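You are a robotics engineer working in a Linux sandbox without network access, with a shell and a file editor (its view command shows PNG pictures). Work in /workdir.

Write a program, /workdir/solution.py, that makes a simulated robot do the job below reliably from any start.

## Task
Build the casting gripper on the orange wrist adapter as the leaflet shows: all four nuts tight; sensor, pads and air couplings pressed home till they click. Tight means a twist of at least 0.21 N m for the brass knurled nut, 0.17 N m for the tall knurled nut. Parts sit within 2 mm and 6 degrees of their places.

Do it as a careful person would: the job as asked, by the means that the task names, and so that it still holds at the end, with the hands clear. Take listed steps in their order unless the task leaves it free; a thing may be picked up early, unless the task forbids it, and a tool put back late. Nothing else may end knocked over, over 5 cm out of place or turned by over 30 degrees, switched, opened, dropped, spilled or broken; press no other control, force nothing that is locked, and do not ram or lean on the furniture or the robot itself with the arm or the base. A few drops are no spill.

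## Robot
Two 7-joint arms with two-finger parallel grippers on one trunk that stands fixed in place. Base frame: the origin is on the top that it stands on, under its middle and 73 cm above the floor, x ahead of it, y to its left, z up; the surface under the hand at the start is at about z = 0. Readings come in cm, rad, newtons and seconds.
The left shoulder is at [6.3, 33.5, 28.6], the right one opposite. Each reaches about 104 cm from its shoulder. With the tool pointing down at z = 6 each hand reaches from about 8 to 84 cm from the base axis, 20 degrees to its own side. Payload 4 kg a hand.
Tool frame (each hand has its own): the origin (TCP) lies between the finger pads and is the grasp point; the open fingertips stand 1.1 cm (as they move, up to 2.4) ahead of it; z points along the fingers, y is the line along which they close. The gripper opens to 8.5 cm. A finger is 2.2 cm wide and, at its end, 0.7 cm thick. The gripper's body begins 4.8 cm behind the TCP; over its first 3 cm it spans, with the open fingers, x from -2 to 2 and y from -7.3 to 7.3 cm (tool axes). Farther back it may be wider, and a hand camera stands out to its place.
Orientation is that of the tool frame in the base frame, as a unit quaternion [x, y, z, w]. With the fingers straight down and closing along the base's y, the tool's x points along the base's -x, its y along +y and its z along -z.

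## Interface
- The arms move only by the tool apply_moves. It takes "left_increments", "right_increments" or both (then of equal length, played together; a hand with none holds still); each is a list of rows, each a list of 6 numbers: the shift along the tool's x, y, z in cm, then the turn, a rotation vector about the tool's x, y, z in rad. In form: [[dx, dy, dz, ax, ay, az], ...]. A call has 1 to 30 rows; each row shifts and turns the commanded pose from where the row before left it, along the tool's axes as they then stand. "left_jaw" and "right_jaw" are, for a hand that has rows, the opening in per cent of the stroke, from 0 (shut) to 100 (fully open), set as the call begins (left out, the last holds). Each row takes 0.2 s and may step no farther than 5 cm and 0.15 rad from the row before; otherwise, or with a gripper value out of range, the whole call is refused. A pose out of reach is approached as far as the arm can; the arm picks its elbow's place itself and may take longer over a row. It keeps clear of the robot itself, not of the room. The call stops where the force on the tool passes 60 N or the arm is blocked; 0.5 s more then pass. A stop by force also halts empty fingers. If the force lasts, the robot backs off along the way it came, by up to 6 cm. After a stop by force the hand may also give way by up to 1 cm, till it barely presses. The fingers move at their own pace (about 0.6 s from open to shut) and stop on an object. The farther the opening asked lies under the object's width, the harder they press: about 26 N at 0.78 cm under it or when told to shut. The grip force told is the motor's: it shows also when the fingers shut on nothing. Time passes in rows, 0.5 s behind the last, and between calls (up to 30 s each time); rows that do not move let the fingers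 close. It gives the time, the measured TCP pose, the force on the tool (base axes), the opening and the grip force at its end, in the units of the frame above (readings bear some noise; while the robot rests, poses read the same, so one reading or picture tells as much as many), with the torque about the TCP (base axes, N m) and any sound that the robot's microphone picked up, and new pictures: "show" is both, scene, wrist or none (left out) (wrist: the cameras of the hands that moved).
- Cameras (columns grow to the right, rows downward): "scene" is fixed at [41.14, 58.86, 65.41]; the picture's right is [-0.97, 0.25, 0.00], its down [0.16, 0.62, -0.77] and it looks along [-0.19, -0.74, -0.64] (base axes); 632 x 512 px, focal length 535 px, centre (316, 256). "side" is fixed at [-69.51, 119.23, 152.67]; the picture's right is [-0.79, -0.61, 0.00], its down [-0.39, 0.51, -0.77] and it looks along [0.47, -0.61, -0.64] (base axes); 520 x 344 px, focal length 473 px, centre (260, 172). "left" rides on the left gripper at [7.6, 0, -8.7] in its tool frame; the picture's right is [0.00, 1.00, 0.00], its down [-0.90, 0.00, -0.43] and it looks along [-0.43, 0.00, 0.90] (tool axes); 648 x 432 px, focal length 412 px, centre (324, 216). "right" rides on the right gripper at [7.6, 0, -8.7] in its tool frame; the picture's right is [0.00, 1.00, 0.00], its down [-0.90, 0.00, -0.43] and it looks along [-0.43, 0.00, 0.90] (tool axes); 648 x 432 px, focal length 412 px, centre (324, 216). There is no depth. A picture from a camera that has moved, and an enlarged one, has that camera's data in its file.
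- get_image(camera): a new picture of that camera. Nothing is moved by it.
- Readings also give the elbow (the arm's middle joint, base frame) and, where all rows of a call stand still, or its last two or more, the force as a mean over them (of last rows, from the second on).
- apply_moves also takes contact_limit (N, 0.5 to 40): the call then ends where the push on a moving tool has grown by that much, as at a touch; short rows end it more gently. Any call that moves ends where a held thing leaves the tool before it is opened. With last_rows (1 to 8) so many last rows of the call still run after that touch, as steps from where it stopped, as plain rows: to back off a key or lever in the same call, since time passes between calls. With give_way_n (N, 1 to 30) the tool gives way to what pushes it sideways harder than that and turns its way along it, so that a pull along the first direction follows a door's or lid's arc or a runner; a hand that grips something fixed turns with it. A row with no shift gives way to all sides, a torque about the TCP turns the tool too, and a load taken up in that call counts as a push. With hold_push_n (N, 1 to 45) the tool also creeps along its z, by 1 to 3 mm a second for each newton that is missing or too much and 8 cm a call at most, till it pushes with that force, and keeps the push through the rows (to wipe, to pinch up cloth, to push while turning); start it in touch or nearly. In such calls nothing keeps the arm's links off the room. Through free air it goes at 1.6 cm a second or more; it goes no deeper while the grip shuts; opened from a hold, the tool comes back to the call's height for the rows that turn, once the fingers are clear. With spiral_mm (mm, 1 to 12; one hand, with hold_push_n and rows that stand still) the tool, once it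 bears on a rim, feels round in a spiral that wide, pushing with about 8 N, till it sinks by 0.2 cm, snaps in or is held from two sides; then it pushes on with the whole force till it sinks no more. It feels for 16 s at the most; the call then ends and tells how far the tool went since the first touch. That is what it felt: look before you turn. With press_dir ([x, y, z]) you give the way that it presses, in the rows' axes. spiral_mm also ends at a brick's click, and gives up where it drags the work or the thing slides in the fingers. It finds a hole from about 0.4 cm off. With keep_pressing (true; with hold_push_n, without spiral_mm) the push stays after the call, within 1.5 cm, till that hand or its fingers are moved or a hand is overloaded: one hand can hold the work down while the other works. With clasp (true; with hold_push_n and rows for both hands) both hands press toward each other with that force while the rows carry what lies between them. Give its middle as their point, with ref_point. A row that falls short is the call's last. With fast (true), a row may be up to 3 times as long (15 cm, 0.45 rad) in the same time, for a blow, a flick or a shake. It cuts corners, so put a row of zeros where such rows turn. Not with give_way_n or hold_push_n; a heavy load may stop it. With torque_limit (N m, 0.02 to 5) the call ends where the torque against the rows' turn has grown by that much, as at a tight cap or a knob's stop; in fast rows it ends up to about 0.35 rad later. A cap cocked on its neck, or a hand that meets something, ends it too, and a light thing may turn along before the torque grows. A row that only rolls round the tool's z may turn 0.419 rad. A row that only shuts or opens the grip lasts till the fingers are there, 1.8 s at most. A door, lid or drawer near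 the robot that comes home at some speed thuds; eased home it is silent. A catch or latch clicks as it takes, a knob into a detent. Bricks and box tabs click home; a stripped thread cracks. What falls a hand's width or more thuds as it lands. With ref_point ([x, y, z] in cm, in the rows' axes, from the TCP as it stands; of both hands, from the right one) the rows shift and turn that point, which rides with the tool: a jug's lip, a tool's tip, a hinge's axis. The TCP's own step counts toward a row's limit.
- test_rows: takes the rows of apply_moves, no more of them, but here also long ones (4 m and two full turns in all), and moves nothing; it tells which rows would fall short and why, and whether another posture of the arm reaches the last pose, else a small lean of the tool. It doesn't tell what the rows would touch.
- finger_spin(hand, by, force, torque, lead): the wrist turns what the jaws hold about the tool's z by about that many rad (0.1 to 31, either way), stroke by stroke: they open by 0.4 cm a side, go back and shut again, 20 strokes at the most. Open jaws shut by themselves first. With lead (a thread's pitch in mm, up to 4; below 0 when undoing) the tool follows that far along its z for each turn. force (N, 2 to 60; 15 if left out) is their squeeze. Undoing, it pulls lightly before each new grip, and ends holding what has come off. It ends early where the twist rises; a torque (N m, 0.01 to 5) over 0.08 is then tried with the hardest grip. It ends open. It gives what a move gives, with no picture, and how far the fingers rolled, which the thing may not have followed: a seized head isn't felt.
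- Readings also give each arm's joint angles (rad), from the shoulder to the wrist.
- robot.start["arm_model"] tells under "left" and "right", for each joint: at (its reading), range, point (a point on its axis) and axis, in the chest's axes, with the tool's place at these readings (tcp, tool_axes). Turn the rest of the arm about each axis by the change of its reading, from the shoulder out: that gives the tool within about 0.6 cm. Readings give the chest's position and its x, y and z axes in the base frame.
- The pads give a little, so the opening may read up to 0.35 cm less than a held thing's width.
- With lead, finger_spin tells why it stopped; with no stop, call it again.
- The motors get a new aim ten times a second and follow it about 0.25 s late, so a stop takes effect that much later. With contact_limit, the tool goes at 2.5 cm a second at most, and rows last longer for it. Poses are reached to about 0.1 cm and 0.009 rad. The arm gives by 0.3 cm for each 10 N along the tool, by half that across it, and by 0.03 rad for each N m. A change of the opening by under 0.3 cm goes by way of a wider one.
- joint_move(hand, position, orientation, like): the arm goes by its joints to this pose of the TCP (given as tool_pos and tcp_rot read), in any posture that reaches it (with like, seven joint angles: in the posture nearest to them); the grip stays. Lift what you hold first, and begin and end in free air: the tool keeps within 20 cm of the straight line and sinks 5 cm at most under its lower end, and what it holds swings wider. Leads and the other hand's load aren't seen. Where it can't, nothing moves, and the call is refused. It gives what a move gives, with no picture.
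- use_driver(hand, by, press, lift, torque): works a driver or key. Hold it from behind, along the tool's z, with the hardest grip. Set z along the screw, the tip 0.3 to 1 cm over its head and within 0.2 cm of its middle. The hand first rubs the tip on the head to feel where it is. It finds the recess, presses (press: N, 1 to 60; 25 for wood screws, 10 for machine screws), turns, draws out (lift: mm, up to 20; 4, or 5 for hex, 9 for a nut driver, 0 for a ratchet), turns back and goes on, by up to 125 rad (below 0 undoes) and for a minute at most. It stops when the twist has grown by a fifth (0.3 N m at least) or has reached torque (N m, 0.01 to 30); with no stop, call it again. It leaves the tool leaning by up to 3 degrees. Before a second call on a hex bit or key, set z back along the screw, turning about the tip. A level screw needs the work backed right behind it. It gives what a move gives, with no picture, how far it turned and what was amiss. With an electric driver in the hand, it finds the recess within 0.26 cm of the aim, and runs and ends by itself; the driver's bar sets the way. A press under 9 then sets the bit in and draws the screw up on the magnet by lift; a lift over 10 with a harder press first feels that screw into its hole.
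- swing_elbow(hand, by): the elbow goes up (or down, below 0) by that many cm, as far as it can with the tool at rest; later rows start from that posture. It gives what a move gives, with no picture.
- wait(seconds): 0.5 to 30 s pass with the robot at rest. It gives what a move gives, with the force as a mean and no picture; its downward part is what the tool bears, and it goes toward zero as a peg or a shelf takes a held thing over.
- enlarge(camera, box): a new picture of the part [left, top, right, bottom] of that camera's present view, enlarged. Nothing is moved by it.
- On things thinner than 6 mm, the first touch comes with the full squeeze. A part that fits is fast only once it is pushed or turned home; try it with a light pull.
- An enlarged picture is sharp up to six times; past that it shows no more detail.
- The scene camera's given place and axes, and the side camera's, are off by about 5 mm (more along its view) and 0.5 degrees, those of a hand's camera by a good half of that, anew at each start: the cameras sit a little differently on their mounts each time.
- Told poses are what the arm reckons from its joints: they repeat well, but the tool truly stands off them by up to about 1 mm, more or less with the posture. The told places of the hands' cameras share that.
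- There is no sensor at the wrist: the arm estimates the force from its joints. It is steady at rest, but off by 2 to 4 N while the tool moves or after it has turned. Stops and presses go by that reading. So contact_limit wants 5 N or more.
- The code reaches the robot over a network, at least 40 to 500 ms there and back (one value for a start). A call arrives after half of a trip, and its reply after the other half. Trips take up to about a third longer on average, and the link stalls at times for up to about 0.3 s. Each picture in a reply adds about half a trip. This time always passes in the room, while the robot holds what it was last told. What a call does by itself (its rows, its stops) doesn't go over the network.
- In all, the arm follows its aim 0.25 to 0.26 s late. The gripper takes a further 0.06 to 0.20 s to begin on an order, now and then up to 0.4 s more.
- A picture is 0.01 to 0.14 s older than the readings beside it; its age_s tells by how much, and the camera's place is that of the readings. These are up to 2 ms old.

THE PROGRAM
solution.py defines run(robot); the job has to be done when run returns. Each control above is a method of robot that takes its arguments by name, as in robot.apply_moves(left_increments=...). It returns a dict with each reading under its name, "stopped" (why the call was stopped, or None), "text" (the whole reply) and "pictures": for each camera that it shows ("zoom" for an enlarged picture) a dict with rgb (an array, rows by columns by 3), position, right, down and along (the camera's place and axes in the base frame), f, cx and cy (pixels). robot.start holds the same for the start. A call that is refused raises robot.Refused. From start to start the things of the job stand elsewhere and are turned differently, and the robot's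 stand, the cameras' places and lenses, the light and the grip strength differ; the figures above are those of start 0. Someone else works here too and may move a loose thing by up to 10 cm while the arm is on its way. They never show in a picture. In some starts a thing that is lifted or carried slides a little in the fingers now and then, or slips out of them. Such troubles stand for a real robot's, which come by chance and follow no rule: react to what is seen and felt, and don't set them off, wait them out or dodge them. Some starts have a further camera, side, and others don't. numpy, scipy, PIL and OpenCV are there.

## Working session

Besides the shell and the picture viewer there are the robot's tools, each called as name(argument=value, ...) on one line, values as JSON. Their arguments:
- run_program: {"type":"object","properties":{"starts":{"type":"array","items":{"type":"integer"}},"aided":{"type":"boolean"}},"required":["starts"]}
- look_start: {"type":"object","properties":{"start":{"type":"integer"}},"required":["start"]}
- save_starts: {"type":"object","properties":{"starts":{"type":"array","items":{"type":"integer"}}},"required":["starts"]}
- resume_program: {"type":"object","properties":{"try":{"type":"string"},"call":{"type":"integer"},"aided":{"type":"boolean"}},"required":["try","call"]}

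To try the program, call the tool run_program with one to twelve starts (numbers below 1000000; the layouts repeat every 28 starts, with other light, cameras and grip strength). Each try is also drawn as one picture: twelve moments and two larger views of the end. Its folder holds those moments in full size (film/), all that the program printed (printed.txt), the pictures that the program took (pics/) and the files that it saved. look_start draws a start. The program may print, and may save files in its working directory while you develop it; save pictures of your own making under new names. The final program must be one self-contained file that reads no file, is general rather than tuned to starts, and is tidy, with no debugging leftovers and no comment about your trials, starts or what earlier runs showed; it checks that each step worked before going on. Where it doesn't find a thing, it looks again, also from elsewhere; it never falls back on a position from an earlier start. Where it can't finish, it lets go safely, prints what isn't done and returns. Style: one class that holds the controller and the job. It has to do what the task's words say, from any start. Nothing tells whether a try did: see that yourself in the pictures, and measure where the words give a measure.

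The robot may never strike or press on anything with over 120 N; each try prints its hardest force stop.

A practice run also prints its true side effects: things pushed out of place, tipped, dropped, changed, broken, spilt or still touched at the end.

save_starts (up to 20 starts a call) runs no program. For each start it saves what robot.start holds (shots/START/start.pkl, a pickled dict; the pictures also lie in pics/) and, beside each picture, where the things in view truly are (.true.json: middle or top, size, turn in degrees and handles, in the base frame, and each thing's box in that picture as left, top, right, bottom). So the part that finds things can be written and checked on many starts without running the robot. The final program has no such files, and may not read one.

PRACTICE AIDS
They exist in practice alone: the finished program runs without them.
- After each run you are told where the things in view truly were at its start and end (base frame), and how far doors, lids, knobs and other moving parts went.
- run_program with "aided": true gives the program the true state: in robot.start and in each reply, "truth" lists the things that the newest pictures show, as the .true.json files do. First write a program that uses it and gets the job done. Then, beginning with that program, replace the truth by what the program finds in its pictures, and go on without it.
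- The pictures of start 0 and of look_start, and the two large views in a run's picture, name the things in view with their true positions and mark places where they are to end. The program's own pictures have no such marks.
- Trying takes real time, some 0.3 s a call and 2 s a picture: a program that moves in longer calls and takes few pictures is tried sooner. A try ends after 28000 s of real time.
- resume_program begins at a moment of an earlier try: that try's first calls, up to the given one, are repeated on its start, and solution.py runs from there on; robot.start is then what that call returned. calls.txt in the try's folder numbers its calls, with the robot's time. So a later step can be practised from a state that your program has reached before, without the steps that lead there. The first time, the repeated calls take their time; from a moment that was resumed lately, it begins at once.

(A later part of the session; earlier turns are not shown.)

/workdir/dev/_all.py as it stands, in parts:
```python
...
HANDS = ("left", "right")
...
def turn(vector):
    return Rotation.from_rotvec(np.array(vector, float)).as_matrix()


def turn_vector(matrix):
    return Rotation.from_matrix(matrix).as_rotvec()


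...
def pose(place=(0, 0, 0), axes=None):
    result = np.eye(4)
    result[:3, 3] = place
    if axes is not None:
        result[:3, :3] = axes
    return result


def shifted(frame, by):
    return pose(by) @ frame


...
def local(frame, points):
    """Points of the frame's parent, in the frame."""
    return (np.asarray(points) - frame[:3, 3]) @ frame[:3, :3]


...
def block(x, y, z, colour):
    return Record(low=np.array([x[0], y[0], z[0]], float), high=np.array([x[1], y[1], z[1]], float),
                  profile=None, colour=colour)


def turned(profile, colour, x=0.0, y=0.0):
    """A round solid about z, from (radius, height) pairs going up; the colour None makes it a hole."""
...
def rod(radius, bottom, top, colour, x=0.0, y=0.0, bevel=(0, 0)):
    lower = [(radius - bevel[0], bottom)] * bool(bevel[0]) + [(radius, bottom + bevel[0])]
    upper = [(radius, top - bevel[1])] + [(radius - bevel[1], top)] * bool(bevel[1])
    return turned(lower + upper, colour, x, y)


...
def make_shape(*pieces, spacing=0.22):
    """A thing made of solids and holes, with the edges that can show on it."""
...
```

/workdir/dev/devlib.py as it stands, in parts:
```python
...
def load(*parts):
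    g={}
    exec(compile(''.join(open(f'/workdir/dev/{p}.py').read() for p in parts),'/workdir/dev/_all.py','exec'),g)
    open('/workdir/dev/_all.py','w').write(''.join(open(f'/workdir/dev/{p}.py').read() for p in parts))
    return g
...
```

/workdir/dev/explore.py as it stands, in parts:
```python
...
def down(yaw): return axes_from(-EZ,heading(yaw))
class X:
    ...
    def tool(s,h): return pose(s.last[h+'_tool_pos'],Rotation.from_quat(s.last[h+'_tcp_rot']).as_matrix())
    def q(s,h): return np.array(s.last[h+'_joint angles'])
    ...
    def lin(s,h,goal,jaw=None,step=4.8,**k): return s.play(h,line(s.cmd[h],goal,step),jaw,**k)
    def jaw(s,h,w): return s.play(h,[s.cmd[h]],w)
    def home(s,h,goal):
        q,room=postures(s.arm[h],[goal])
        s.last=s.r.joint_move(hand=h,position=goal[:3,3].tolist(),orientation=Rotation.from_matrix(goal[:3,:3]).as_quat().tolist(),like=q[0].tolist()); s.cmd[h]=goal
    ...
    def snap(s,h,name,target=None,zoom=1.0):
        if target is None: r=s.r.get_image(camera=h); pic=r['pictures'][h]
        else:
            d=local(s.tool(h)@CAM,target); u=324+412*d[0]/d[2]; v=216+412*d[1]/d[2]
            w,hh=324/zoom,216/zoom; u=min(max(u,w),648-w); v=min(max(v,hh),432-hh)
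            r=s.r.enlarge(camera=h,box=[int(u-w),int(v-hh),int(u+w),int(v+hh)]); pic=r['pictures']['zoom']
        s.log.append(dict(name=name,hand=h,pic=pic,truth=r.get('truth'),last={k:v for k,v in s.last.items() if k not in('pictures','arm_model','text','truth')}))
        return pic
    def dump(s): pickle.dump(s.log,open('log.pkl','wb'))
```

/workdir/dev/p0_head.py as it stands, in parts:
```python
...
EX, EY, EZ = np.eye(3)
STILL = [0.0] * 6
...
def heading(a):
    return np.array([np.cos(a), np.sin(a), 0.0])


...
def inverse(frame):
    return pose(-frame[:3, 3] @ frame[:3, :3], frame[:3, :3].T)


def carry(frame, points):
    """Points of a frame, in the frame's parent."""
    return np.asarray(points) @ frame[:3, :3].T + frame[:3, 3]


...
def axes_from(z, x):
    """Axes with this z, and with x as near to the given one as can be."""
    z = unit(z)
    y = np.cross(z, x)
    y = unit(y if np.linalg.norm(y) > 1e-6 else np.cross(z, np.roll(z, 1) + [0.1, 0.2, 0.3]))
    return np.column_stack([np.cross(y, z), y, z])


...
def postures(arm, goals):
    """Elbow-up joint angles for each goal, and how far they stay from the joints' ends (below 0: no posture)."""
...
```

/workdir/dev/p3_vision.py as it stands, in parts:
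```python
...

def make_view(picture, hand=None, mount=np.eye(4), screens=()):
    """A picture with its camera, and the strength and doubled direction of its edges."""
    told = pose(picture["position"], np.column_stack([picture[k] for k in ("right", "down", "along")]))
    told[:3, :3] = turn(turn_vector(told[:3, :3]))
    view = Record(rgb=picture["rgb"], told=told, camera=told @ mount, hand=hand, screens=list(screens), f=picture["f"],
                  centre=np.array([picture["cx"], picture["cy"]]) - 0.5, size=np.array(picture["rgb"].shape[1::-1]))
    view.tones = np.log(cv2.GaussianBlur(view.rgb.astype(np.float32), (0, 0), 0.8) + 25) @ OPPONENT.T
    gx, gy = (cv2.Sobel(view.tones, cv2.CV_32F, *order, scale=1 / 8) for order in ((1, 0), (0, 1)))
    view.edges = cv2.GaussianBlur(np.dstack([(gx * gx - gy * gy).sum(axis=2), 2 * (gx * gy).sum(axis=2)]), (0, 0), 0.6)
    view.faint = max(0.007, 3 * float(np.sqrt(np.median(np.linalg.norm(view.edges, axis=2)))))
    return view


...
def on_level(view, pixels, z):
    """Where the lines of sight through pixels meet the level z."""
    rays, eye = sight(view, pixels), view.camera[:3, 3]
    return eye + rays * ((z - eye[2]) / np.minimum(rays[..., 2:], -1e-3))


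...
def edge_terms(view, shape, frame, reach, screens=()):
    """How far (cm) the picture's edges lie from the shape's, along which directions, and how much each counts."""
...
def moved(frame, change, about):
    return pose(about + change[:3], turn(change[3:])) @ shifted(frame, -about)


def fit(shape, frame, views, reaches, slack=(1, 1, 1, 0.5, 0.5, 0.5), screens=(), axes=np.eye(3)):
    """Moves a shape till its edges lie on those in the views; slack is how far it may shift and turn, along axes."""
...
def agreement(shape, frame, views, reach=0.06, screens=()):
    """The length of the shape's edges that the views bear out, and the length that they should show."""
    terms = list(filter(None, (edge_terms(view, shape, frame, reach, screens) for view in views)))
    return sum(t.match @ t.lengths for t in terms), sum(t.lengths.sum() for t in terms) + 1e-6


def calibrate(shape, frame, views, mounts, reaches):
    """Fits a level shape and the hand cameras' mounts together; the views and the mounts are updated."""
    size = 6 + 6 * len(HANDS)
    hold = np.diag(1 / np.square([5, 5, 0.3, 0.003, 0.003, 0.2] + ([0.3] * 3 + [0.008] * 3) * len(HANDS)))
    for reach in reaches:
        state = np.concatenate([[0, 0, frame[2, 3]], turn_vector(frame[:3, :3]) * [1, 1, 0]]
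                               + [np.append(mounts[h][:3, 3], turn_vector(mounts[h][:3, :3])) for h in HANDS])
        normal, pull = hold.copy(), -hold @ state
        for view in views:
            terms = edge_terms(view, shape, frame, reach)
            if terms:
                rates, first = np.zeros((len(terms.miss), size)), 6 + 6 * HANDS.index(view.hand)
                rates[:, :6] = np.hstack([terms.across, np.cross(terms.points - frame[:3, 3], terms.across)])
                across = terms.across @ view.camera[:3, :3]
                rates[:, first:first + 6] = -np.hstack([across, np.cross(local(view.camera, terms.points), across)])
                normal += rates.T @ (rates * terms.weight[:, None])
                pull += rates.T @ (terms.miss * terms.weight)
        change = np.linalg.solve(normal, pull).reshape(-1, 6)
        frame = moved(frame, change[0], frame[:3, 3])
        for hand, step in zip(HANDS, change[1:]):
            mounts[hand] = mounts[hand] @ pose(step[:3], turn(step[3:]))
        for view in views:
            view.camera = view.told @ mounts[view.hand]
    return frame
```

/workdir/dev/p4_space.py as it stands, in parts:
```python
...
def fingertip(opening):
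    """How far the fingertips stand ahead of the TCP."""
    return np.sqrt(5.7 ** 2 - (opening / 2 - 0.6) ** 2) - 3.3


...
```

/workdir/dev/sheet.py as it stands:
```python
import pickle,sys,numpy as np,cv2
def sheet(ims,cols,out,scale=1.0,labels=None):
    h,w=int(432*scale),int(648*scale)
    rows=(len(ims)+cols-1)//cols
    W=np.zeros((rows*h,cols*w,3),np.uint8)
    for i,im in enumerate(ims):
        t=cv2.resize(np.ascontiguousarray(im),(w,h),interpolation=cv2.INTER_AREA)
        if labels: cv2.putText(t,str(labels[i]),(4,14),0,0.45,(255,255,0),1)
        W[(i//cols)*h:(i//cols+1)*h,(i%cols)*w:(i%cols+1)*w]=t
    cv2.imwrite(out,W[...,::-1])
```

View /workdir/pics/a.png

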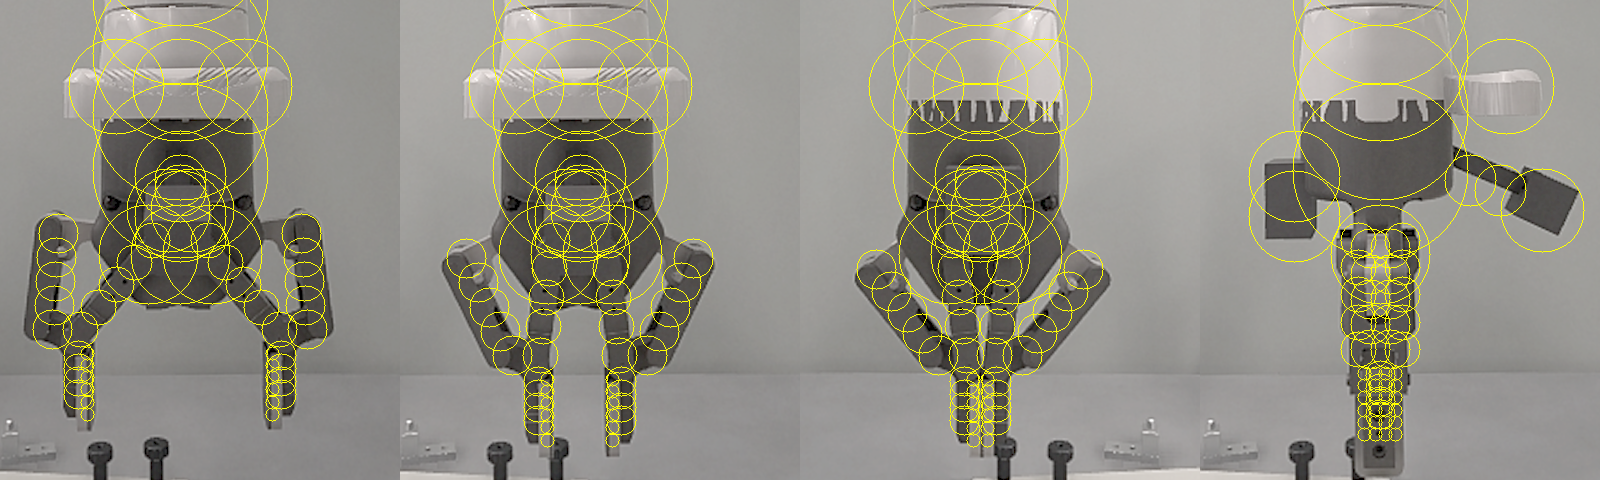

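```bash
cd /workdir; cat > dev/p2_parts.py <<'E'


# ---------------------------------------------------------------- the things of the job

def bore(radius, bottom, top, x=0.0, y=0.0, bevel=(0, 0)):
    return rod(radius + max(bevel), bottom - 0.005, top + 0.005, None, x, y) if not any(bevel) else turned(
        [(radius + bevel[0], bottom - 0.005), (radius, bottom + bevel[0]), (radius, top - bevel[1]),
         (radius + bevel[1], top + 0.005)], None, x, y)


def coupling_shape(colour):
    return make_shape(rod(0.6, 0, 1, "metal", bevel=(0.12, 0)), rod(0.85, 1, 1.8, "metal"), rod(0.9, 1.8, 3, colour),
                      rod(0.7, 3, 3.4, colour), bore(0.42, 2.8, 3.4))


BAR, STUD, PORT, FLANGE, JAW = 5.1, 11.85, np.array([-5.63, 3.2]), 0.6, 4.2
ADAPTER = make_shape(
    block((-7.5, 7.5), (-8.5, 8.5), (0, 0.8), "orange"), rod(5.6, 0.8, 3.05, "orange", bevel=(0, 0.25)),
    rod(4.5, 3.05, 3.72, "metal"), block((-3, 3), (-13.85, 13.85), (3.72, BAR), "metal"), bore(1.3, BAR - 0.6, BAR),
    block((-8.01, -3), (-5.48, 5.48), (3.2, BAR), "black"),
    *(piece for side, colour in ((1, "blue"), (-1, "red")) for piece in (
        rod(0.29, BAR, 7.2, "metal", 0, side * STUD), rod(1.32, BAR - 0.5, BAR + 0.004, colour, *PORT * [1, side]),
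        bore(0.63, BAR - 1.1, BAR + 0.004, *PORT * [1, side]))), spacing=0.35)
SHAPES = {
    "ring": make_shape(rod(1.24, 0, 1.24, "brass", bevel=(0.1, 0.1)), bore(0.79, 0, 1.24, bevel=(0.1, 0.1))),
    "body": make_shape(
        block((-2, 2), (-13, 13), (0, FLANGE), "navy"), block((-2.2, 2.2), (-8, 8), (FLANGE, 3.4), "navy"),
        rod(1.16, 2.9, 3.404, "yellow"), bore(0.62, 2.4, 3.404),
        *(piece for side in (1, -1) for piece in (
            bore(0.33, 0, FLANGE, 0, side * STUD), block((-1.39, 1.39), sorted((side * 1.85, side * 7.8)), (3.4, JAW), "metal"),
            rod(0.29, JAW, 4.95, "metal", 0, side * 4.61), rod(0.29, JAW, 6.42, "metal", 0, side * 6.41))), spacing=0.3),
    "brass nut": make_shape(rod(0.7, 0, 0.77, "brass"), rod(1.37, 0.77, 2, "brass"), bore(0.37, 0, 2)),
    "sensor": make_shape(rod(0.6, 0, 1, "metal", bevel=(0.1, 0)), rod(0.75, 1, 2.8, "yellow", bevel=(0, 0.15))),
    "finger": make_shape(block((0, 5.8), (-1.2, 1.2), (0, 0.8), "metal"), block((0, 1.8), (-1.2, 1.2), (0.8, 3.5), "metal"),
                         rod(0.4, 3.5, 4.4, "metal", 0.9, bevel=(0, 0.1)), bore(0.34, 0, 0.8, 2.9), bore(0.34, 0, 0.8, 4.7)),
    "tall nut": make_shape(rod(0.74, 0, 2.6, "black"), rod(1.25, 2.6, 3.8, "black"), bore(0.37, 0, 3.8)),
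    "pad": make_shape(turned([(1.1, 0), (1.1, 1.6), (0.7, 2.1)], "white"), bore(0.44, 0, 1)),
    "blue coupling": coupling_shape("blue"),
    "red coupling": coupling_shape("red"),
}
E
python3 - <<'E'
import re
s=open('/workdir/dev/p3_vision.py').read()
i=s.index('def calibrate(')
s=s[:i]+'''def calibrate(shape, frame, views, errors, reaches):
    """Fits a level shape together with each hand's errors: its camera's mount, and the offset of its told places."""
    hold = np.diag(1 / np.square([5, 5, 0.2] + ([0.25] * 3 + [0.007] * 3 + [0.1] * 3) * len(HANDS)))
    for reach in reaches:
        state = np.concatenate([np.zeros(3)] + [np.r_[errors[h].mount[:3, 3], turn_vector(errors[h].mount[:3, :3]),
                                                      errors[h].offset] for h in HANDS])
        normal, pull = hold.copy(), -hold @ state
        for view in views:
            terms = edge_terms(view, shape, frame, reach)
            if terms:
                rates, first = np.zeros((len(terms.miss), len(state))), 3 + 9 * HANDS.index(view.hand)
                rates[:, :3] = np.column_stack([terms.across[:, :2], np.cross(terms.points - frame[:3, 3], terms.across)[:, 2]])
                across = terms.across @ view.camera[:3, :3]
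                rates[:, first:first + 9] = -np.hstack([across, np.cross(local(view.camera, terms.points), across), terms.across])
                normal += rates.T @ (rates * terms.weight[:, None])
                pull += rates.T @ (terms.miss * terms.weight)
        change = np.linalg.solve(normal, pull)
        frame = moved(frame, np.array([*change[:2], 0, 0, 0, change[2]]), frame[:3, 3])
        for hand, step in zip(HANDS, change[3:].reshape(-1, 9)):
            errors[hand].mount = errors[hand].mount @ pose(step[:3], turn(step[3:6]))
            errors[hand].offset = errors[hand].offset + step[6:]
        for view in views:
            view.camera = true_camera(view.told, errors[view.hand])
    return frame
'''
s=s.replace('''def make_view(picture, hand=None, mount=np.eye(4), screens=()):''','''def true_camera(told, error):
    return shifted(told @ error.mount, error.offset) if error else told


def make_view(picture, hand=None, error=None, screens=()):''').replace("camera=told @ mount,","camera=true_camera(told, error),")
open('/workdir/dev/p3_vision.py','w').write(s)
E
cat > /tmp/a.py <<'E'
import sys; sys.path.insert(0,'dev')
from devlib import *
t=time.time(); g=load('p0_head','p1_shapes','p2_parts','p3_vision','p4_space'); globals().update(g); print(time.time()-t)
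L=pickle.load(open('runs/007_start0/log.pkl','rb'))
def fingers(l):
    h=l['hand'];w=l['last'][h+'_grip_width']/2;T=pose(l['last'][h+'_tool_pos'],Rotation.from_quat(l['last'][h+'_tcp_rot']).as_matrix())
    return [(make_shape(block((-1.4,1.4),(w-0.2,w+2),(-5,1.4),'k'),block((-1.4,1.4),(-w-2,-w+.2),(-5,1.4),'k'),spacing=3),T)]
V=[make_view(l['pic'],l['hand'],screens=fingers(l)) for l in L if l['name']=='cal']
for sel in (range(12),[0,3,6,7,9,11],[1,2,4,8,9,10],[0,5,7,10]):
    E={h:Record(mount=np.eye(4),offset=np.zeros(3)) for h in HANDS}; W=[V[i] for i in sel]
    for v in V: v.camera=v.told
    F=pose([35.6,-17.7,0]); t=time.time()
    F=calibrate(ADAPTER,F,W,E,[.6,.6,.5,.4,.3,.3,.2,.2,.15,.1,.1,.07,.07,.05,.05])
    print(list(sel),F[:3,3],turn_vector(F[:3,:3])[2].round(4),round(time.time()-t,1))
    for h in HANDS: print('  ',h,E[h].mount[:3,3],turn_vector(E[h].mount[:3,:3])*1000,E[h].offset)
    for v in V: v.camera=true_camera(v.told,E[v.hand])
    print('  ',np.array([fit(ADAPTER,F,[v],[.1,.07,.05],(1,1,1,1e-4,1e-4,1e-4))[:3,3]-F[:3,3] for v in V]).T.round(2))
E
python3 /tmp/a.py
```

```text
0.2433011531829834
[0, 1, 2, 3, 4, 5, 6, 7, 8, 9, 10, 11] [ 35.791 -17.979   0.   ] 0.0003 0.8
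   left [ 0.152  0.077 -0.345] [0.379 1.066 2.972] [ 0.051  0.092 -0.013]
   right [0.064 0.015 0.074] [-4.776  1.526  1.583] [-0.051 -0.092 -0.207]
   [[-0.   -0.    0.02 -0.01 -0.01  0.01 -0.02 -0.    0.01 -0.    0.01 -0.  ]
 [ 0.03  0.   -0.01  0.   -0.   -0.01 -0.   -0.01  0.01 -0.01  0.   -0.  ]
 [-0.    0.    0.01  0.01  0.   -0.05 -0.01  0.01  0.    0.   -0.01 -0.01]]
[0, 3, 6, 7, 9, 11] [ 35.776 -17.994   0.   ] -0.0011 0.4
   left [ 0.169  0.1   -0.324] [1.45  0.5   4.229] [0.046 0.095 0.002]
   right [ 0.085 -0.08   0.126] [-7.017  1.216  2.574] [-0.046 -0.095 -0.152]
   [[ 0.    0.    0.05  0.    0.02  0.05  0.    0.    0.01 -0.    0.02  0.01]
 [-0.   -0.01 -0.01 -0.    0.01  0.01 -0.01 -0.    0.03  0.    0.   -0.01]
 [ 0.   -0.   -0.    0.   -0.02 -0.05 -0.02  0.01 -0.01  0.   -0.02 -0.02]]
[1, 2, 4, 8, 9, 10] [ 35.792 -17.972   0.   ] 0.0025 0.4
   left [ 0.147  0.048 -0.302] [0.566 1.289 0.71 ] [0.047 0.088 0.042]
   right [ 0.043 -0.07   0.24 ] [-5.44   2.472 -0.408] [-0.047 -0.088 -0.044]
   [[-0.   -0.    0.   -0.07 -0.01  0.02 -0.01 -0.01  0.   -0.    0.   -0.  ]
 [-0.02  0.02 -0.    0.   -0.02  0.05 -0.07 -0.04 -0.   -0.01  0.   -0.02]
 [-0.01 -0.    0.    0.04 -0.01 -0.05 -0.01  0.02  0.    0.   -0.01 -0.02]]
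[0, 5, 7, 10] [ 35.797 -17.974   0.   ] 0.0027 0.2
   left [ 0.128  0.055 -0.303] [-0.524  1.872  0.327] [0.057 0.104 0.023]
   right [-0.011 -0.021  0.216] [-5.147  4.008 -0.867] [-0.057 -0.104 -0.035]
   [[-0.   -0.   -0.03 -0.05 -0.03  0.   -0.05 -0.    0.01 -0.02  0.   -0.  ]
 [ 0.    0.03 -0.   -0.02 -0.03  0.    0.01 -0.    0.03  0.01 -0.   -0.02]
 [ 0.02  0.04  0.05  0.07  0.06 -0.01  0.07  0.01  0.01  0.   -0.01 -0.  ]]
```

```bash
cd /workdir; cat > dev/e1.py <<'E'

def port_guesses(view):
    hsv=cv2.cvtColor(view.rgb,cv2.COLOR_RGB2HSV).astype(int); H,S,V=hsv.transpose(2,0,1)
    out=[]
    for m in(((H<5)|(H>170))&(S>120)&(V>60),(H>100)&(H<125)&(S>80)&(V>50)):
        n,lab,st,c=cv2.connectedComponentsWithStats(m.astype(np.uint8)); out.append([on_level(view,c[i],BAR) for i in range(1,n) if st[i,4]>40])
    for r in out[0]:
        for b in out[1]:
            if abs(np.linalg.norm(b-r)-6.4)<0.6:
                R=axes_from(EZ,np.cross(b-r,EZ)); yield pose((r+b)/2+R[:,0]*5.63-[0,0,BAR],R)
NAMES={'ring':'centring ring','body':'gripper body','brass nut':'brass knurled nut','sensor':'part sensor','finger':'gripper finger','tall nut':'tall knurled nut','pad':'nylon finger pad','blue coupling':'blue air coupling','red coupling':'red air coupling'}
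def truth_pose(kind,t):
    F=pose([t['centre'][0],t['centre'][1],t['foot_top_z'][0]],turn([0,0,np.radians(t['yaw']-90*(kind=='body'))]))
    return F@pose([-2.9*(kind=='finger'),0,0])
def run(robot):
    import os
    np.set_printoptions(precision=2,suppress=True,linewidth=150); print(os.getcwd())
    x=X(robot); rad=np.radians; rng=np.random.default_rng(int(abs(robot.start['right_tool_pos'][1])*100))
    E={h:Record(mount=np.eye(4),offset=np.zeros(3)) for h in HANDS}
    def scr(h):
        w=x.last[h+'_grip_width']/2
        return [(make_shape(*[block((-1.2,1.2),sorted((s*(w-.05),s*(w+2))),(-5,fingertip(2*w)+.1),'k') for s in(1,-1)],spacing=3),shifted(x.tool(h),E[h].offset))]
    def look(h,name,t=None,z=1): return make_view(x.snap(h,name,t,z),h,E[h],scr(h))
    def say(tag,r,h):
        extra={k:v for k,v in r.items() if k not in x.keys}
        print('   ',tag,'t%.1f'%r['t'],'F',np.array(r[h+'_ft_force']),'T',np.array(r[h+'_torque']),'w',r[h+'_grip_width'],r['stopped'],extra)
    try:
        x.keys=set(robot.start)|{'truth','text','pictures','stopped'}
        x.home('left',pose([35,40,30],down(-1.8)))
        x.home('right',pose([38,-45,28],down(1.2)))
        A=np.array([34.,np.mean([t['centre'][1] for t in x.T['parts board']]),4]); V=[]
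        park={'left':pose([35,40,30],down(-1.2)),'right':pose([35,-65,30],down(-1.2))}
        for h in('right','left'):
            for az,el,d in((1.57,65,26),(3.14,55,26),(-1.57,55,27),(-1.57,88,30)):
                if x.go(h,x.view(A,az,rad(el),d)): V.append(look(h,'cal'))
            x.go(h,park[h])
        F=max((fit(ADAPTER,f,V[:4],[.6,.4,.3],(1,1,1e-3,1e-4,1e-4,.2)) for v in V[:4] for f in port_guesses(v)),key=lambda f:agreement(ADAPTER,f,V[:4],.2)[0])
        F=calibrate(ADAPTER,F,V,E,[.6,.5,.4,.3,.3,.2,.2,.15,.1,.1,.07,.07,.05,.05]); print('adapter',F[:3,3],turn_vector(F[:3,:3])*1000,[(E[h].mount[:3,3],E[h].offset) for h in HANDS])
        flip=turn([0,0,np.pi]); Z=BAR+JAW
        steps=[('ring',0,'left',pose([0,0,BAR-.6]),.66,.6),('body',0,'right',pose([0,0,BAR]),1.4,2.1),
          ('brass nut',0,'right',pose([0,-STUD,BAR+FLANGE]),.85,1.5),('brass nut',1,'right',pose([0,STUD,BAR+FLANGE]),.85,1.5),('sensor',0,'left',pose([0,0,BAR+2.4]),1.5,1.0),
          ('finger',0,'right',pose([0,1.71,Z],turn([0,0,np.pi/2])),1.6,2.2),('finger',1,'right',pose([0,-1.71,Z],turn([0,0,-np.pi/2])),1.6,2.2),
          ('tall nut',0,'right',pose([0,6.41,Z+.8]),2.75,1.4),('tall nut',1,'right',pose([0,-6.41,Z+.8]),2.75,1.4),
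          ('pad',0,'left',pose([0,2.61,Z+3.5]),.5,.9),('pad',1,'left',pose([0,-2.61,Z+3.5]),.5,.9),
          ('blue coupling',0,'left',pose([*PORT,BAR-1]),1.9,1.0),('red coupling',0,'left',pose([*PORT*[1,-1],BAR-1]),1.9,1.0)]
        last=None
        for kind,i,h,seat,tip,depth in steps:
            t=sorted(x.T[NAMES[kind]],key=lambda t:t['centre'][0])[i]; P=truth_pose(kind,t); S=SHAPES[kind]; seat=F@seat
            if last and last!=h: x.go(last,park[last],up=10)
            last=h
            width=4.4 if kind=='body' else 2.4 if kind=='finger' else 2*S.high[0]
            go=lambda T,**k:x.go(h,shifted(T,-E[h].offset),**k)
            def best(frame,yaws,at):
                T=[frame@pose(at,down(y)) for y in yaws]; q,room=postures(x.arm[h],T); k=np.argmax(np.minimum(room,.3)-.05*np.abs(q[:,6])); return T[k],inverse(frame)@T[k]
            at=[.9*(kind=='finger'),0,tip+fingertip(width)]
            yaws={'body':[np.pi/2,-np.pi/2],'finger':[0,np.pi]}.get(kind,np.arange(12)*np.pi/6)
            if kind=='finger':
                yaws=[max(yaws,key=lambda y:-np.abs(postures(x.arm[h],[P@pose(at,down(y)),seat@pose(at,down(y))])[0][:,6]).max())]
            T,G=best(P,yaws,at)
            print(kind,i,h,'t%.1f'%x.last['t'])
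            if not go(shifted(T,[0,0,7]),jaw=width+1.6,up=8,dn=8): continue
            v=look(h,'pick '+kind,carry(P,S.middle),1 if kind=='body' else 2.5); P0=P
            P=fit(S,P,[v],[.3,.2,.15,.1,.07,.05],(.3,.3,.02,1e-3,1e-3,.05)); print('    seen-true',P[:3,3]-P0[:3,3],np.round(agreement(S,P,[v]),1))
            T=P@G; x.lin(h,shifted(T,-E[h].offset)); x.jaw(h,0); G=inverse(P)@shifted(x.tool(h),E[h].offset); G[:3,3]-=G[:3,1]*(G[:3,1]@(G[:3,3]-at))
            if kind not in('body','finger'):
                T,_=best(seat,[0] if 'coupling' in kind else [np.pi/2,-np.pi/2],at); seat=seat@pose(axes=turn([0,0,turn_vector(seat[:3,:3].T@T[:3,:3]@G[:3,:3].T)[2]]))
            if kind=='body' and abs(postures(x.arm[h],[seat@G])[0][0,6])>1.8: seat=seat@pose(axes=flip)
            hover=shifted(seat@G,[0,0,depth+1.0]); go(hover,up=14,dn=7)
            v=look(h,'hover '+kind); v2=look(h,'held '+kind,x.tool(h)[:3,3]-[0,0,2.3],1.2 if kind=='body' else 2.5)
            P=shifted(x.tool(h),E[h].offset)@inverse(G); x.log[-1].update(P=P,E=E[h],F=F,kind=kind)
            P2=fit(S,P,[v2],[.2,.15,.1,.07,.05,.04,.04],(.1,.1,.05,.04,.04,.04)); print('    in hand seen-expected',P2[:3,3]-P[:3,3],turn_vector(P2[:3,:3]@P[:3,:3].T)*57.3,np.round(agreement(S,P2,[v2]),1))
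            d=rng.choice([0,0,.1,.2]); off=d*heading(rng.uniform(0,7)); goal=shifted(seat@G,off-E[h].offset)
            x.lin(h,shifted(goal,[0,0,depth+.4])); 
            gap=lambda:np.round(x.tool(h)[:3,3]-goal[:3,3]+off,2)
            r=x.lin(h,shifted(goal,[0,0,-.3]),step=.3,contact_limit=6); print('    off',off,'after guarded',gap()); say('guard',r,h)
            def press(n,rows=3,**k):
                r=x.last=robot.apply_moves(**{h+'_increments':[STILL]*rows},hold_push_n=n,**k); x.cmd[h]=x.tool(h); say(f'press {n} {k} {gap()}',r,h); return r
            if gap()[2]>depth-.25 or (kind in('body','finger') and gap()[2]>.25): r=press(12,spiral_mm=4); print('      ',r['text'][:r['text'].find('left_tool_pos')].replace('\n',' | ')[:400])
            if 'nut' in kind:
                for k in range(4):
                    r=x.last=robot.finger_spin(hand=h,by=31,force=15,torque=.3,lead=1.0); x.cmd[h]=x.tool(h); say(f'spin {gap()} j7 {x.q(h)[6]}',r,h); print('      ',r['text'][:r['text'].find('left_tool_pos')].replace('\n',' | ')[:400])
                    if r['stopped'] or gap()[2]<-.3 or 'twist' in r['text']: break
            elif kind in('sensor','pad') or 'coupling' in kind:
                for n in(8,14,22,32):
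                    r=press(n,6)
                    if 'click' in r['text']: break
            x.jaw(h,width+1.0); x.lin(h,shifted(x.cmd[h],[0,0,5])); look(h,'after '+kind)
        x.go(last,park[last],up=10)
    finally: x.dump()
E
cat dev/p0_head.py dev/p1_shapes.py dev/p2_parts.py dev/p3_vision.py dev/p4_space.py dev/explore.py dev/e1.py > solution.py; python3 -c "import solution"
```

```text
(no output)
```

run_program(starts=[12,40,68,96], aided=true)

```text
start 12: the program ran to its end; ended at 757 s after 208 calls; force stops 1, the hardest at 60 N; side effects: none; picture: runs/008_start12/film.png
truly, at the start (base frame, cm): centring ring middle [26.3, 10.1, 0.6], turned -93.0 degrees; gripper body middle [22.8, -28.0, 3.2], turned -90.0 degrees; gripper finger middle [30.9, -35.4, 3.0], turned 102.0 degrees; gripper finger middle [24.0, -64.8, 2.2], turned -164.0 degrees; part sensor middle [17.1, 0.1, 1.4], turned 177.0 degrees; blue air coupling middle [40.0, -14.8, 1.7], turned 170.0 degrees; red air coupling middle [13.6, 7.1, 1.7], turned -175.0 degrees; brass knurled nut middle [15.2, -54.2, 1.0], turned 1.0 degrees; brass knurled nut middle [48.4, -56.6, 1.0], turned -132.0 degrees; tall knurled nut middle [16.5, -58.4, 1.9], turned 73.0 degrees; tall knurled nut middle [36.2, -59.8, 3.4], turned 72.0 degrees; nylon finger pad middle [32.3, -7.8, 2.6], turned 73.0 degrees; nylon finger pad middle [17.7, -20.1, 1.1], turned 45.0 degrees; parts board middle [32.8, -52.7, 0.8], turned -85.0 degrees; leaflet middle [59.4, -24.7, 13.3], turned -88.0 degrees; parts board middle [34.9, -3.1, 0.8], turned -90.0 degrees
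truly, at the end (base frame, cm): centring ring middle [35.8, -28.1, 5.5], turned -114.0 degrees; gripper body middle [22.3, -29.1, 3.2], turned -90.0 degrees; gripper finger middle [31.0, -35.3, 3.0], turned 101.0 degrees; gripper finger middle [36.0, -24.1, 7.8], turned 90.0 degrees; part sensor middle [35.8, -28.0, 6.0], turned 145.0 degrees; blue air coupling middle [39.9, -14.8, 1.7], turned 173.0 degrees; red air coupling middle [30.2, -31.2, 5.9], turned -90.0 degrees; brass knurled nut middle [35.8, -39.8, 6.9], turned -21.0 degrees; brass knurled nut middle [35.8, -16.2, 6.9], turned 1.0 degrees; tall knurled nut middle [38.8, -18.8, 6.0], turned 148.0 degrees; tall knurled nut middle [35.8, -34.5, 7.1], turned -30.0 degrees; nylon finger pad middle [36.0, -30.7, 6.3], turned 3.0 degrees; nylon finger pad middle [18.4, -19.8, 1.1], turned 47.0 degrees; pump flange middle [35.1, 31.0, 2.4], turned -90.0 degrees; pump liner middle [43.8, 32.0, 2.4], turned 90.0 degrees; parts board middle [33.8, 28.0, 0.8], turned -90.0 degrees
.38] [-0.01 -0.    0.  ] [ 1.14  1.13 -0.25  0.66  0.23  1.36 -1.3 ]
    off [0.1  0.01 0.  ] after guarded [0.17 0.03 1.08]
    guard t737.1 F [-1.   0.5  0.9] T [-0.01 -0.1   0.11] w 1.8 stopped in row 3 (left hand): the force on the tool changed by as much as was asked; the commanded pose now lies on the row's line, as far along as the tool got {"left joints allow a turn about the tool's z of": [4.538, -1.92], 'stops so far': '1, the hardest at 60 N', 'stopped in row 3 (left hand)': "the force on the tool changed by as much as was asked; the commanded pose now lies on the row's line, as far along as the tool got"}
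    press 12 {'spiral_mm': 4} [-0.11  0.12  0.56] t742.2 F [ 0.1 -0.8  0. ] T [0.14 0.   0.13] w 1.8 stopped in row 3 (left hand): it sank and bears again, or is held from two sides; the commanded pose is now the measured one {'left_mean force': [-0.46, 1.07, 7.24], 'right_mean force': [-1.95, 0.44, 0.51], "left joints allow a turn about the tool's z of": [4.538, -1.92], 'the left tool went since the first touch': [-0.26, 0.1, -0.53], 'stops so far': '1, the hardest at 60 N', 'stopped in row 3 (left hand)': 'it sank and bears again, or is held from two sides; the commanded pose is now the measured one'}
       t: 742.2 | 
    press 8 {} [-0.11  0.12  0.56] t744.0 F [-0.8  2.6  7.9] T [0.24 0.1  0.15] w 1.8 None {'left_mean force': [-0.87, 2.13, 6.67], 'right_mean force': [-2.31, 1.21, 0.16], "left joints allow a turn about the tool's z of": [4.538, -1.92], 'stops so far': '1, the hardest at 60 N'}
    press 14 {} [-0.11  0.06  0.48] t745.8 F [-1.3  5.2 14. ] T [0.31 0.19 0.11] w 1.8 None {'left_mean force': [-1.24, 4.58, 12.61], 'right_mean force': [-2.6, 1.63, 0.26], "left joints allow a turn about the tool's z of": [4.538, -1.92], 'stops so far': '1, the hardest at 60 N'}
    press 22 {} [-0.07  0.04  0.04] t747.5 F [-3.4  9.6 21.6] T [0.3  0.12 0.2 ] w 1.8 None {'left_mean force': [-2.79, 7.6, 18.56], 'right_mean force': [-1.98, 1.92, 0.37], "left joints allow a turn about the tool's z of": [4.538, -1.92], 'heard': 'snap', 'stops so far': '1, the hardest at 60 N'}
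    press 32 {} [ 0.01  0.02 -0.64] t749.3 F [-3.2 11.2 27.8] T [0.52 0.06 0.17] w 1.8 None {'left_mean force': [-3.9, 10.99, 26.35], 'right_mean force': [-1.89, 1.95, 0.22], "left joints allow a turn about the tool's z of": [4.538, -1.92], 'stops so far': '1, the hardest at 60 N'}
  off left None [-0.07 -0.08  2.16] [ 0.01 -0.    0.  ] [ 1.15  1.11 -0.23  0.67  0.22  1.36 -1.3 ]

start 40: the program ran to its end; ended at 767 s after 206 calls; force stops 1, the hardest at 60 N; side effects: none; picture: runs/008_start40/film.png
truly, at the start (base frame, cm): centring ring middle [26.3, 10.1, 0.6], turned -93.0 degrees; gripper body middle [22.8, -28.0, 3.2], turned -90.0 degrees; gripper finger middle [30.9, -35.4, 3.0], turned 102.0 degrees; gripper finger middle [24.0, -64.8, 2.2], turned -164.0 degrees; part sensor middle [17.1, 0.1, 1.4], turned 177.0 degrees; blue air coupling middle [40.0, -14.8, 1.7], turned 170.0 degrees; red air coupling middle [13.6, 7.1, 1.7], turned -175.0 degrees; brass knurled nut middle [15.2, -54.2, 1.0], turned 1.0 degrees; brass knurled nut middle [48.4, -56.6, 1.0], turned -132.0 degrees; tall knurled nut middle [16.5, -58.4, 1.9], turned 73.0 degrees; tall knurled nut middle [36.2, -59.8, 3.4], turned 72.0 degrees; nylon finger pad middle [32.3, -7.8, 2.6], turned 73.0 degrees; nylon finger pad middle [17.7, -20.1, 1.1], turned 45.0 degrees; parts board middle [32.8, -52.7, 0.8], turned -85.0 degrees; parts board middle [34.9, -3.1, 0.8], turned -90.0 degrees; leaflet middle [59.4, -24.8, 13.3], turned -88.0 degrees
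truly, at the end (base frame, cm): centring ring middle [35.8, -28.0, 5.2], turned -111.0 degrees; gripper body middle [22.8, -28.0, 3.2], turned -90.0 degrees; gripper finger middle [31.3, -35.2, 3.0], turned 96.0 degrees; gripper finger middle [48.0, -27.5, 2.9], turned 107.0 degrees; part sensor middle [26.8, -26.3, 0.7], turned 119.0 degrees; blue air coupling middle [39.9, -14.9, 1.7], turned 170.0 degrees; red air coupling middle [30.2, -31.1, 6.0], turned -102.0 degrees; brass knurled nut middle [35.8, -39.8, 6.9], turned -22.0 degrees; brass knurled nut middle [35.8, -16.2, 6.9], turned 0.0 degrees; tall knurled nut middle [45.7, -29.7, 1.0], turned -38.0 degrees; tall knurled nut middle [35.8, -34.3, 7.1], turned -146.0 degrees; nylon finger pad middle [35.9, -31.2, 6.3], turned 1.0 degrees; nylon finger pad middle [17.7, -20.1, 1.1], turned 45.0 degrees; pump flange middle [35.2, 31.0, 2.4], turned -90.0 degrees; pump liner middle [43.8, 32.0, 2.4], turned 90.0 degrees; valve piston middle [23.8, 33.5, 3.6], turned 90.0 degrees
.18 -0.34 -0.  ] [ 9.3 19.4]
  off left stopped in row 4 (left hand): the force on the tool changed by as much as was asked; the commanded pose now lies on the row's line, as far along as the tool got [-0.01  0.1  -1.39] [ 0.   -0.01  0.  ] [ 1.14  1.14 -0.25  0.64  0.22  1.38 -1.28]
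    off [-0.01 -0.1   0.  ] after guarded [-0.01 -0.19  1.09]
    guard t734.3 F [ 0.8 -0.5  1.2] T [ 0.17 -0.06  0.09] w 1.76 stopped in row 4 (left hand): the force on the tool changed by as much as was asked; the commanded pose now lies on the row's line, as far along as the tool got {"left joints allow a turn about the tool's z of": [4.538, -1.92], 'stops so far': '1, the hardest at 60 N', 'stopped in row 4 (left hand)': "the force on the tool changed by as much as was asked; the commanded pose now lies on the row's line, as far along as the tool got"}
    press 12 {'spiral_mm': 4} [-0.16  0.03  0.38] t751.5 F [-6.3 -5.9  8.8] T [-0.16  0.14 -0.28] w 1.76 None {'left_mean force': [0.09, 0.49, 8.16], 'right_mean force': [1.99, 0.47, -3.24], "left joints allow a turn about the tool's z of": [4.538, -1.92], 'the left tool went since the first touch': [-0.16, 0.21, -0.66], 'stops so far': '1, the hardest at 60 N'}
       t: 751.5 | 
    press 8 {} [-0.16  0.04  0.38] t753.4 F [-6.  -7.1  8.1] T [-0.27  0.08 -0.33] w 1.76 None {'left_mean force': [-6.12, -6.64, 7.99], 'right_mean force': [2.23, -0.61, -1.94], "left joints allow a turn about the tool's z of": [4.538, -1.92], 'stops so far': '1, the hardest at 60 N'}
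    press 14 {} [-0.02  0.05  0.22] t755.3 F [-5.9 -5.1 12.7] T [-0.31  0.01  0.  ] w 1.76 None {'left_mean force': [-6.41, -5.14, 12.35], 'right_mean force': [1.69, -0.81, -2.52], "left joints allow a turn about the tool's z of": [4.538, -1.92], 'stops so far': '1, the hardest at 60 N'}
    press 22 {} [-0.02  0.05  0.02] t757.1 F [-7.4 -2.3 21.6] T [-0.27 -0.08 -0.07] w 1.76 None {'left_mean force': [-7.16, -2.87, 19.17], 'right_mean force': [1.73, -0.58, -2.9], "left joints allow a turn about the tool's z of": [4.538, -1.92], 'heard': 'snap', 'stops so far': '1, the hardest at 60 N'}
    press 32 {} [ 0.04 -0.01 -0.26] t759.0 F [-8.   1.5 30.4] T [-0.08 -0.15 -0.03] w 1.76 None {'left_mean force': [-8.29, 1.27, 28.71], 'right_mean force': [1.58, 0.06, -2.61], "left joints allow a turn about the tool's z of": [4.538, -1.92], 'stops so far': '1, the hardest at 60 N'}
  off left None [ 0.52 -0.75  2.49] [ 0.03 -0.01 -0.01] [ 1.13  1.13 -0.23  0.62  0.19  1.42 -1.26]

start 68: the program ran to its end; ended at 749 s after 206 calls; force stops 1, the hardest at 60 N; side effects: none; picture: runs/008_start68/film.png
truly, at the start (base frame, cm): centring ring middle [26.3, 10.1, 0.6], turned -93.0 degrees; gripper body middle [22.8, -28.0, 3.2], turned -90.0 degrees; gripper finger middle [30.9, -35.4, 3.0], turned 102.0 degrees; gripper finger middle [24.0, -64.8, 2.2], turned -164.0 degrees; part sensor middle [17.1, 0.1, 1.4], turned 177.0 degrees; blue air coupling middle [40.0, -14.8, 1.7], turned 170.0 degrees; red air coupling middle [13.6, 7.1, 1.7], turned -175.0 degrees; brass knurled nut middle [15.2, -54.2, 1.0], turned 1.0 degrees; brass knurled nut middle [48.4, -56.6, 1.0], turned -132.0 degrees; tall knurled nut middle [16.5, -58.4, 1.9],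 turned 73.0 degrees; tall knurled nut middle [36.2, -59.8, 3.4], turned 72.0 degrees; nylon finger pad middle [32.3, -7.8, 2.6], turned 73.0 degrees; nylon finger pad middle [17.7, -20.1, 1.1], turned 45.0 degrees; parts board middle [32.8, -52.7, 0.8], turned -85.0 degrees; leaflet middle [59.4, -24.8, 13.3], turned -88.0 degrees; parts board middle [34.9, -3.1, 0.8], turned -90.0 degrees
truly, at the end (base frame, cm): centring ring middle [35.8, -28.0, 5.2], turned -121.0 degrees; gripper body middle [17.3, -28.9, 2.2], turned -91.0 degrees; gripper finger middle [31.1, -35.3, 3.0], turned 99.0 degrees; gripper finger middle [31.5, -25.4, 7.4], turned 76.0 degrees; part sensor middle [35.8, -28.1, 6.0], turned 149.0 degrees; blue air coupling middle [39.9, -14.9, 1.7], turned 170.0 degrees; red air coupling middle [30.2, -31.2, 5.9], turned -91.0 degrees; brass knurled nut middle [35.8, -39.8, 6.9], turned -29.0 degrees; brass knurled nut middle [35.8, -16.2, 6.9], turned -1.0 degrees; tall knurled nut middle [38.6, -54.6, 2.5], turned -45.0 degrees; tall knurled nut middle [35.8, -34.0, 7.1], turned -150.0 degrees; nylon finger pad middle [35.6, -31.0, 6.3], turned 0.0 degrees; nylon finger pad middle [17.4, -19.5, 1.1], turned 45.0 degrees; pump flange middle [35.2, 31.0, 2.4], turned -90.0 degrees; pump liner middle [43.8, 32.0, 2.4], turned 90.0 degrees; parts board middle [33.8, 28.0, 0.8], turned -90.0 degrees
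mean force': [-4.07, 6.96, 30.24], 'right_mean force': [-2.1, 0.79, 1.17], "left joints allow a turn about the tool's z of": [4.712, -2.269], 'stops so far': '1, the hardest at 60 N'}
  off left None [-0.12 -0.34  2.27] [ 0.02 -0.    0.  ] [ 1.04  0.93 -0.3   1.    0.26  1.25 -1.31]
red coupling 0 left t716.7
    seen-true [-0.01  0.01  0.  ] [ 4.6 23.1]
    in hand seen-expected [ 0.   -0.08 -0.  ] [-0.49 -0.62 -0.  ] [ 8.2 19.9]
  off left stopped in row 6 (left hand): the force on the tool changed by as much as was asked; the commanded pose now lies on the row's line, as far along as the tool got [ 0.    0.08 -0.94] [ 0.01 -0.    0.  ] [ 1.13  1.15 -0.29  0.63  0.27  1.39 -1.3 ]
    off [ 0. -0.  0.] after guarded [ 0.   -0.08  0.64]
    guard t732.2 F [-0.7  0.5  0.2] T [-0.21 -0.05  0.12] w 1.8 stopped in row 6 (left hand): the force on the tool changed by as much as was asked; the commanded pose now lies on the row's line, as far along as the tool got {"left joints allow a turn about the tool's z of": [4.538, -1.92], 'stops so far': '1, the hardest at 60 N', 'stopped in row 6 (left hand)': "the force on the tool changed by as much as was asked; the commanded pose now lies on the row's line, as far along as the tool got"}
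    press 8 {} [ 0.   -0.07  0.64] t734.1 F [-0.9  2.1  7.8] T [-0.08  0.01  0.13] w 1.8 None {'left_mean force': [-0.84, 1.69, 6.18], 'right_mean force': [-0.15, 1.16, 0.33], "left joints allow a turn about the tool's z of": [4.538, -1.92], 'stops so far': '1, the hardest at 60 N'}
    press 14 {} [ 0.01 -0.09  0.51] t735.9 F [-1.9  3.3 14.3] T [ 0.09 -0.02  0.13] w 1.8 None {'left_mean force': [-1.65, 2.72, 12.77], 'right_mean force': [-0.16, 1.62, 0.29], "left joints allow a turn about the tool's z of": [4.538, -1.92], 'stops so far': '1, the hardest at 60 N'}
    press 22 {} [ 0.02 -0.08  0.11] t737.8 F [-4.1  7.  21.7] T [ 0.29 -0.13  0.18] w 1.8 None {'left_mean force': [-3.5, 5.43, 18.3], 'right_mean force': [0.14, 1.64, 0.35], "left joints allow a turn about the tool's z of": [4.538, -1.92], 'heard': 'snap', 'stops so far': '1, the hardest at 60 N'}
    press 32 {} [ 0.04 -0.07  0.01] t739.6 F [-5.2 14.6 32.8] T [0.17 0.03 0.16] w 1.8 None {'left_mean force': [-5.3, 11.65, 29.76], 'right_mean force': [0.38, 1.41, -0.06], "left joints allow a turn about the tool's z of": [4.538, -1.92], 'stops so far': '1, the hardest at 60 N'}
  off left None [-0.07 -0.01  2.56] [ 0.01 -0.   -0.  ] [ 1.14  1.14 -0.29  0.61  0.26  1.43 -1.29]

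start 96: the program ran to its end; ended at 763 s after 206 calls; force stops 0; side effects: none; picture: runs/008_start96/film.png
truly, at the start (base frame, cm): centring ring middle [26.3, 10.1, 0.6], turned -93.0 degrees; gripper body middle [22.8, -28.0, 3.2], turned -90.0 degrees; gripper finger middle [30.9, -35.4, 3.0], turned 102.0 degrees; gripper finger middle [24.0, -64.8, 2.2], turned -164.0 degrees; part sensor middle [17.1, 0.1, 1.4], turned 177.0 degrees; blue air coupling middle [40.0, -14.8, 1.7], turned 170.0 degrees; red air coupling middle [13.6, 7.1, 1.7], turned -175.0 degrees; brass knurled nut middle [15.2, -54.2, 1.0], turned 1.0 degrees; brass knurled nut middle [48.4, -56.6, 1.0], turned -132.0 degrees; tall knurled nut middle [16.5, -58.4, 1.9], turned 73.0 degrees; tall knurled nut middle [36.2, -59.8, 3.4], turned 72.0 degrees; nylon finger pad middle [32.3, -7.8, 2.6], turned 73.0 degrees; nylon finger pad middle [17.7, -20.1, 1.1], turned 45.0 degrees; leaflet middle [59.4, -24.7, 13.3], turned -88.0 degrees; parts board middle [34.9, -3.1, 0.8], turned -90.0 degrees; parts board middle [32.8, -52.7, 0.8], turned -85.0 degrees
truly, at the end (base frame, cm): centring ring middle [35.8, -28.0, 5.2], turned -120.0 degrees; gripper body middle [23.5, -28.9, 3.2], turned -91.0 degrees; gripper finger middle [30.2, -37.5, 2.9], turned 103.0 degrees; gripper finger middle [38.4, -24.4, 7.4], turned 23.0 degrees; part sensor middle [35.8, -28.0, 6.1], turned 157.0 degrees; blue air coupling middle [40.0, -14.8, 1.7], turned 170.0 degrees; red air coupling middle [30.4, -31.2, 6.3], turned -92.0 degrees; brass knurled nut middle [35.8, -39.8, 6.9], turned -22.0 degrees; brass knurled nut middle [35.8, -16.2, 6.9], turned 2.0 degrees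; tall knurled nut middle [45.9, -35.0, 1.0], turned 95.0 degrees; tall knurled nut middle [35.9, -34.2, 7.1], turned -124.0 degrees; nylon finger pad middle [35.6, -30.4, 6.3], turned 9.0 degrees; nylon finger pad middle [17.6, -20.0, 1.1], turned 45.0 degrees; pump flange middle [35.1, 31.0, 2.4], turned -90.0 degrees; valve piston middle [23.8, 33.5, 3.6], turned 90.0 degrees; pump liner middle [43.8, 32.0, 2.4], turned 90.0 degrees
-0.01], "left joints allow a turn about the tool's z of": [4.712, -2.269]}
    press 32 {} [ 0.01 -0.02 -1.28] t730.6 F [-7.  13.  32.7] T [ 0.35 -0.11  0.03] w 0.0 None {'left_mean force': [-6.44, 12.4, 30.84], 'right_mean force': [-1.46, 1.66, 0.2], "left joints allow a turn about the tool's z of": [4.712, -2.269]}
  off left None [-0.02 -0.03  1.91] [ 0. -0. -0.] [ 1.03  0.96 -0.32  1.03  0.29  1.19 -1.33]
red coupling 0 left t733.6
    seen-true [ 0.03 -0.03 -0.  ] [ 5.2 23.1]
    in hand seen-expected [-0.    0.01 -0.  ] [ 0.06  0.13 -0.  ] [ 5.7 19.2]
  off left stopped in row 5 (left hand): the force on the tool changed by as much as was asked; the commanded pose now lies on the row's line, as far along as the tool got [-0.02  0.05 -1.05] [-0. -0.  0.] [ 1.11  1.14 -0.34  0.67  0.31  1.36 -1.32]
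    off [0. 0. 0.] after guarded [-0.02 -0.04  0.75]
    guard t747.8 F [-0.2 -0.2 -1. ] T [-0.06 -0.11  0.07] w 1.8 stopped in row 5 (left hand): the force on the tool changed by as much as was asked; the commanded pose now lies on the row's line, as far along as the tool got {"left joints allow a turn about the tool's z of": [4.538, -1.92], 'stopped in row 5 (left hand)': "the force on the tool changed by as much as was asked; the commanded pose now lies on the row's line, as far along as the tool got"}
    press 8 {} [ 0.01 -0.07  0.67] t749.6 F [-1.9  4.2  7.6] T [-0.03 -0.13  0.05] w 1.8 None {'left_mean force': [-1.36, 3.38, 5.96], 'right_mean force': [-0.82, -0.68, -0.85], "left joints allow a turn about the tool's z of": [4.538, -1.92]}
    press 14 {} [ 0.13 -0.08  0.43] t751.4 F [ 1.5  3.8 12.6] T [0.22 0.3  0.05] w 1.8 None {'left_mean force': [0.27, 4.27, 11.2], 'right_mean force': [-0.81, -0.87, -0.79], "left joints allow a turn about the tool's z of": [4.538, -1.92]}
    press 22 {} [ 0.22 -0.08 -0.35] t753.3 F [ 1.1  6.9 17.3] T [-0.01  0.18  0.02] w 1.77 None {'left_mean force': [1.29, 6.57, 16.71], 'right_mean force': [-0.75, -1.14, -0.37], "left joints allow a turn about the tool's z of": [4.538, -1.92]}
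    press 32 {} [ 0.24 -0.07 -0.58] t755.1 F [ 0.3 12.7 32. ] T [0.18 0.46 0.01] w 1.77 None {'left_mean force': [0.65, 11.46, 28.92], 'right_mean force': [-0.77, -1.02, -0.37], "left joints allow a turn about the tool's z of": [4.538, -1.92]}
  off left None [-0.23 -0.05  2.47] [ 0.01 -0.    0.  ] [ 1.12  1.14 -0.33  0.64  0.3   1.4  -1.31]
  off left None [-0.17  0.16  0.27] [ 0.    0.01 -0.01] [-0.76  0.01 -0.51  1.89 -0.    1.24  1.45]
```

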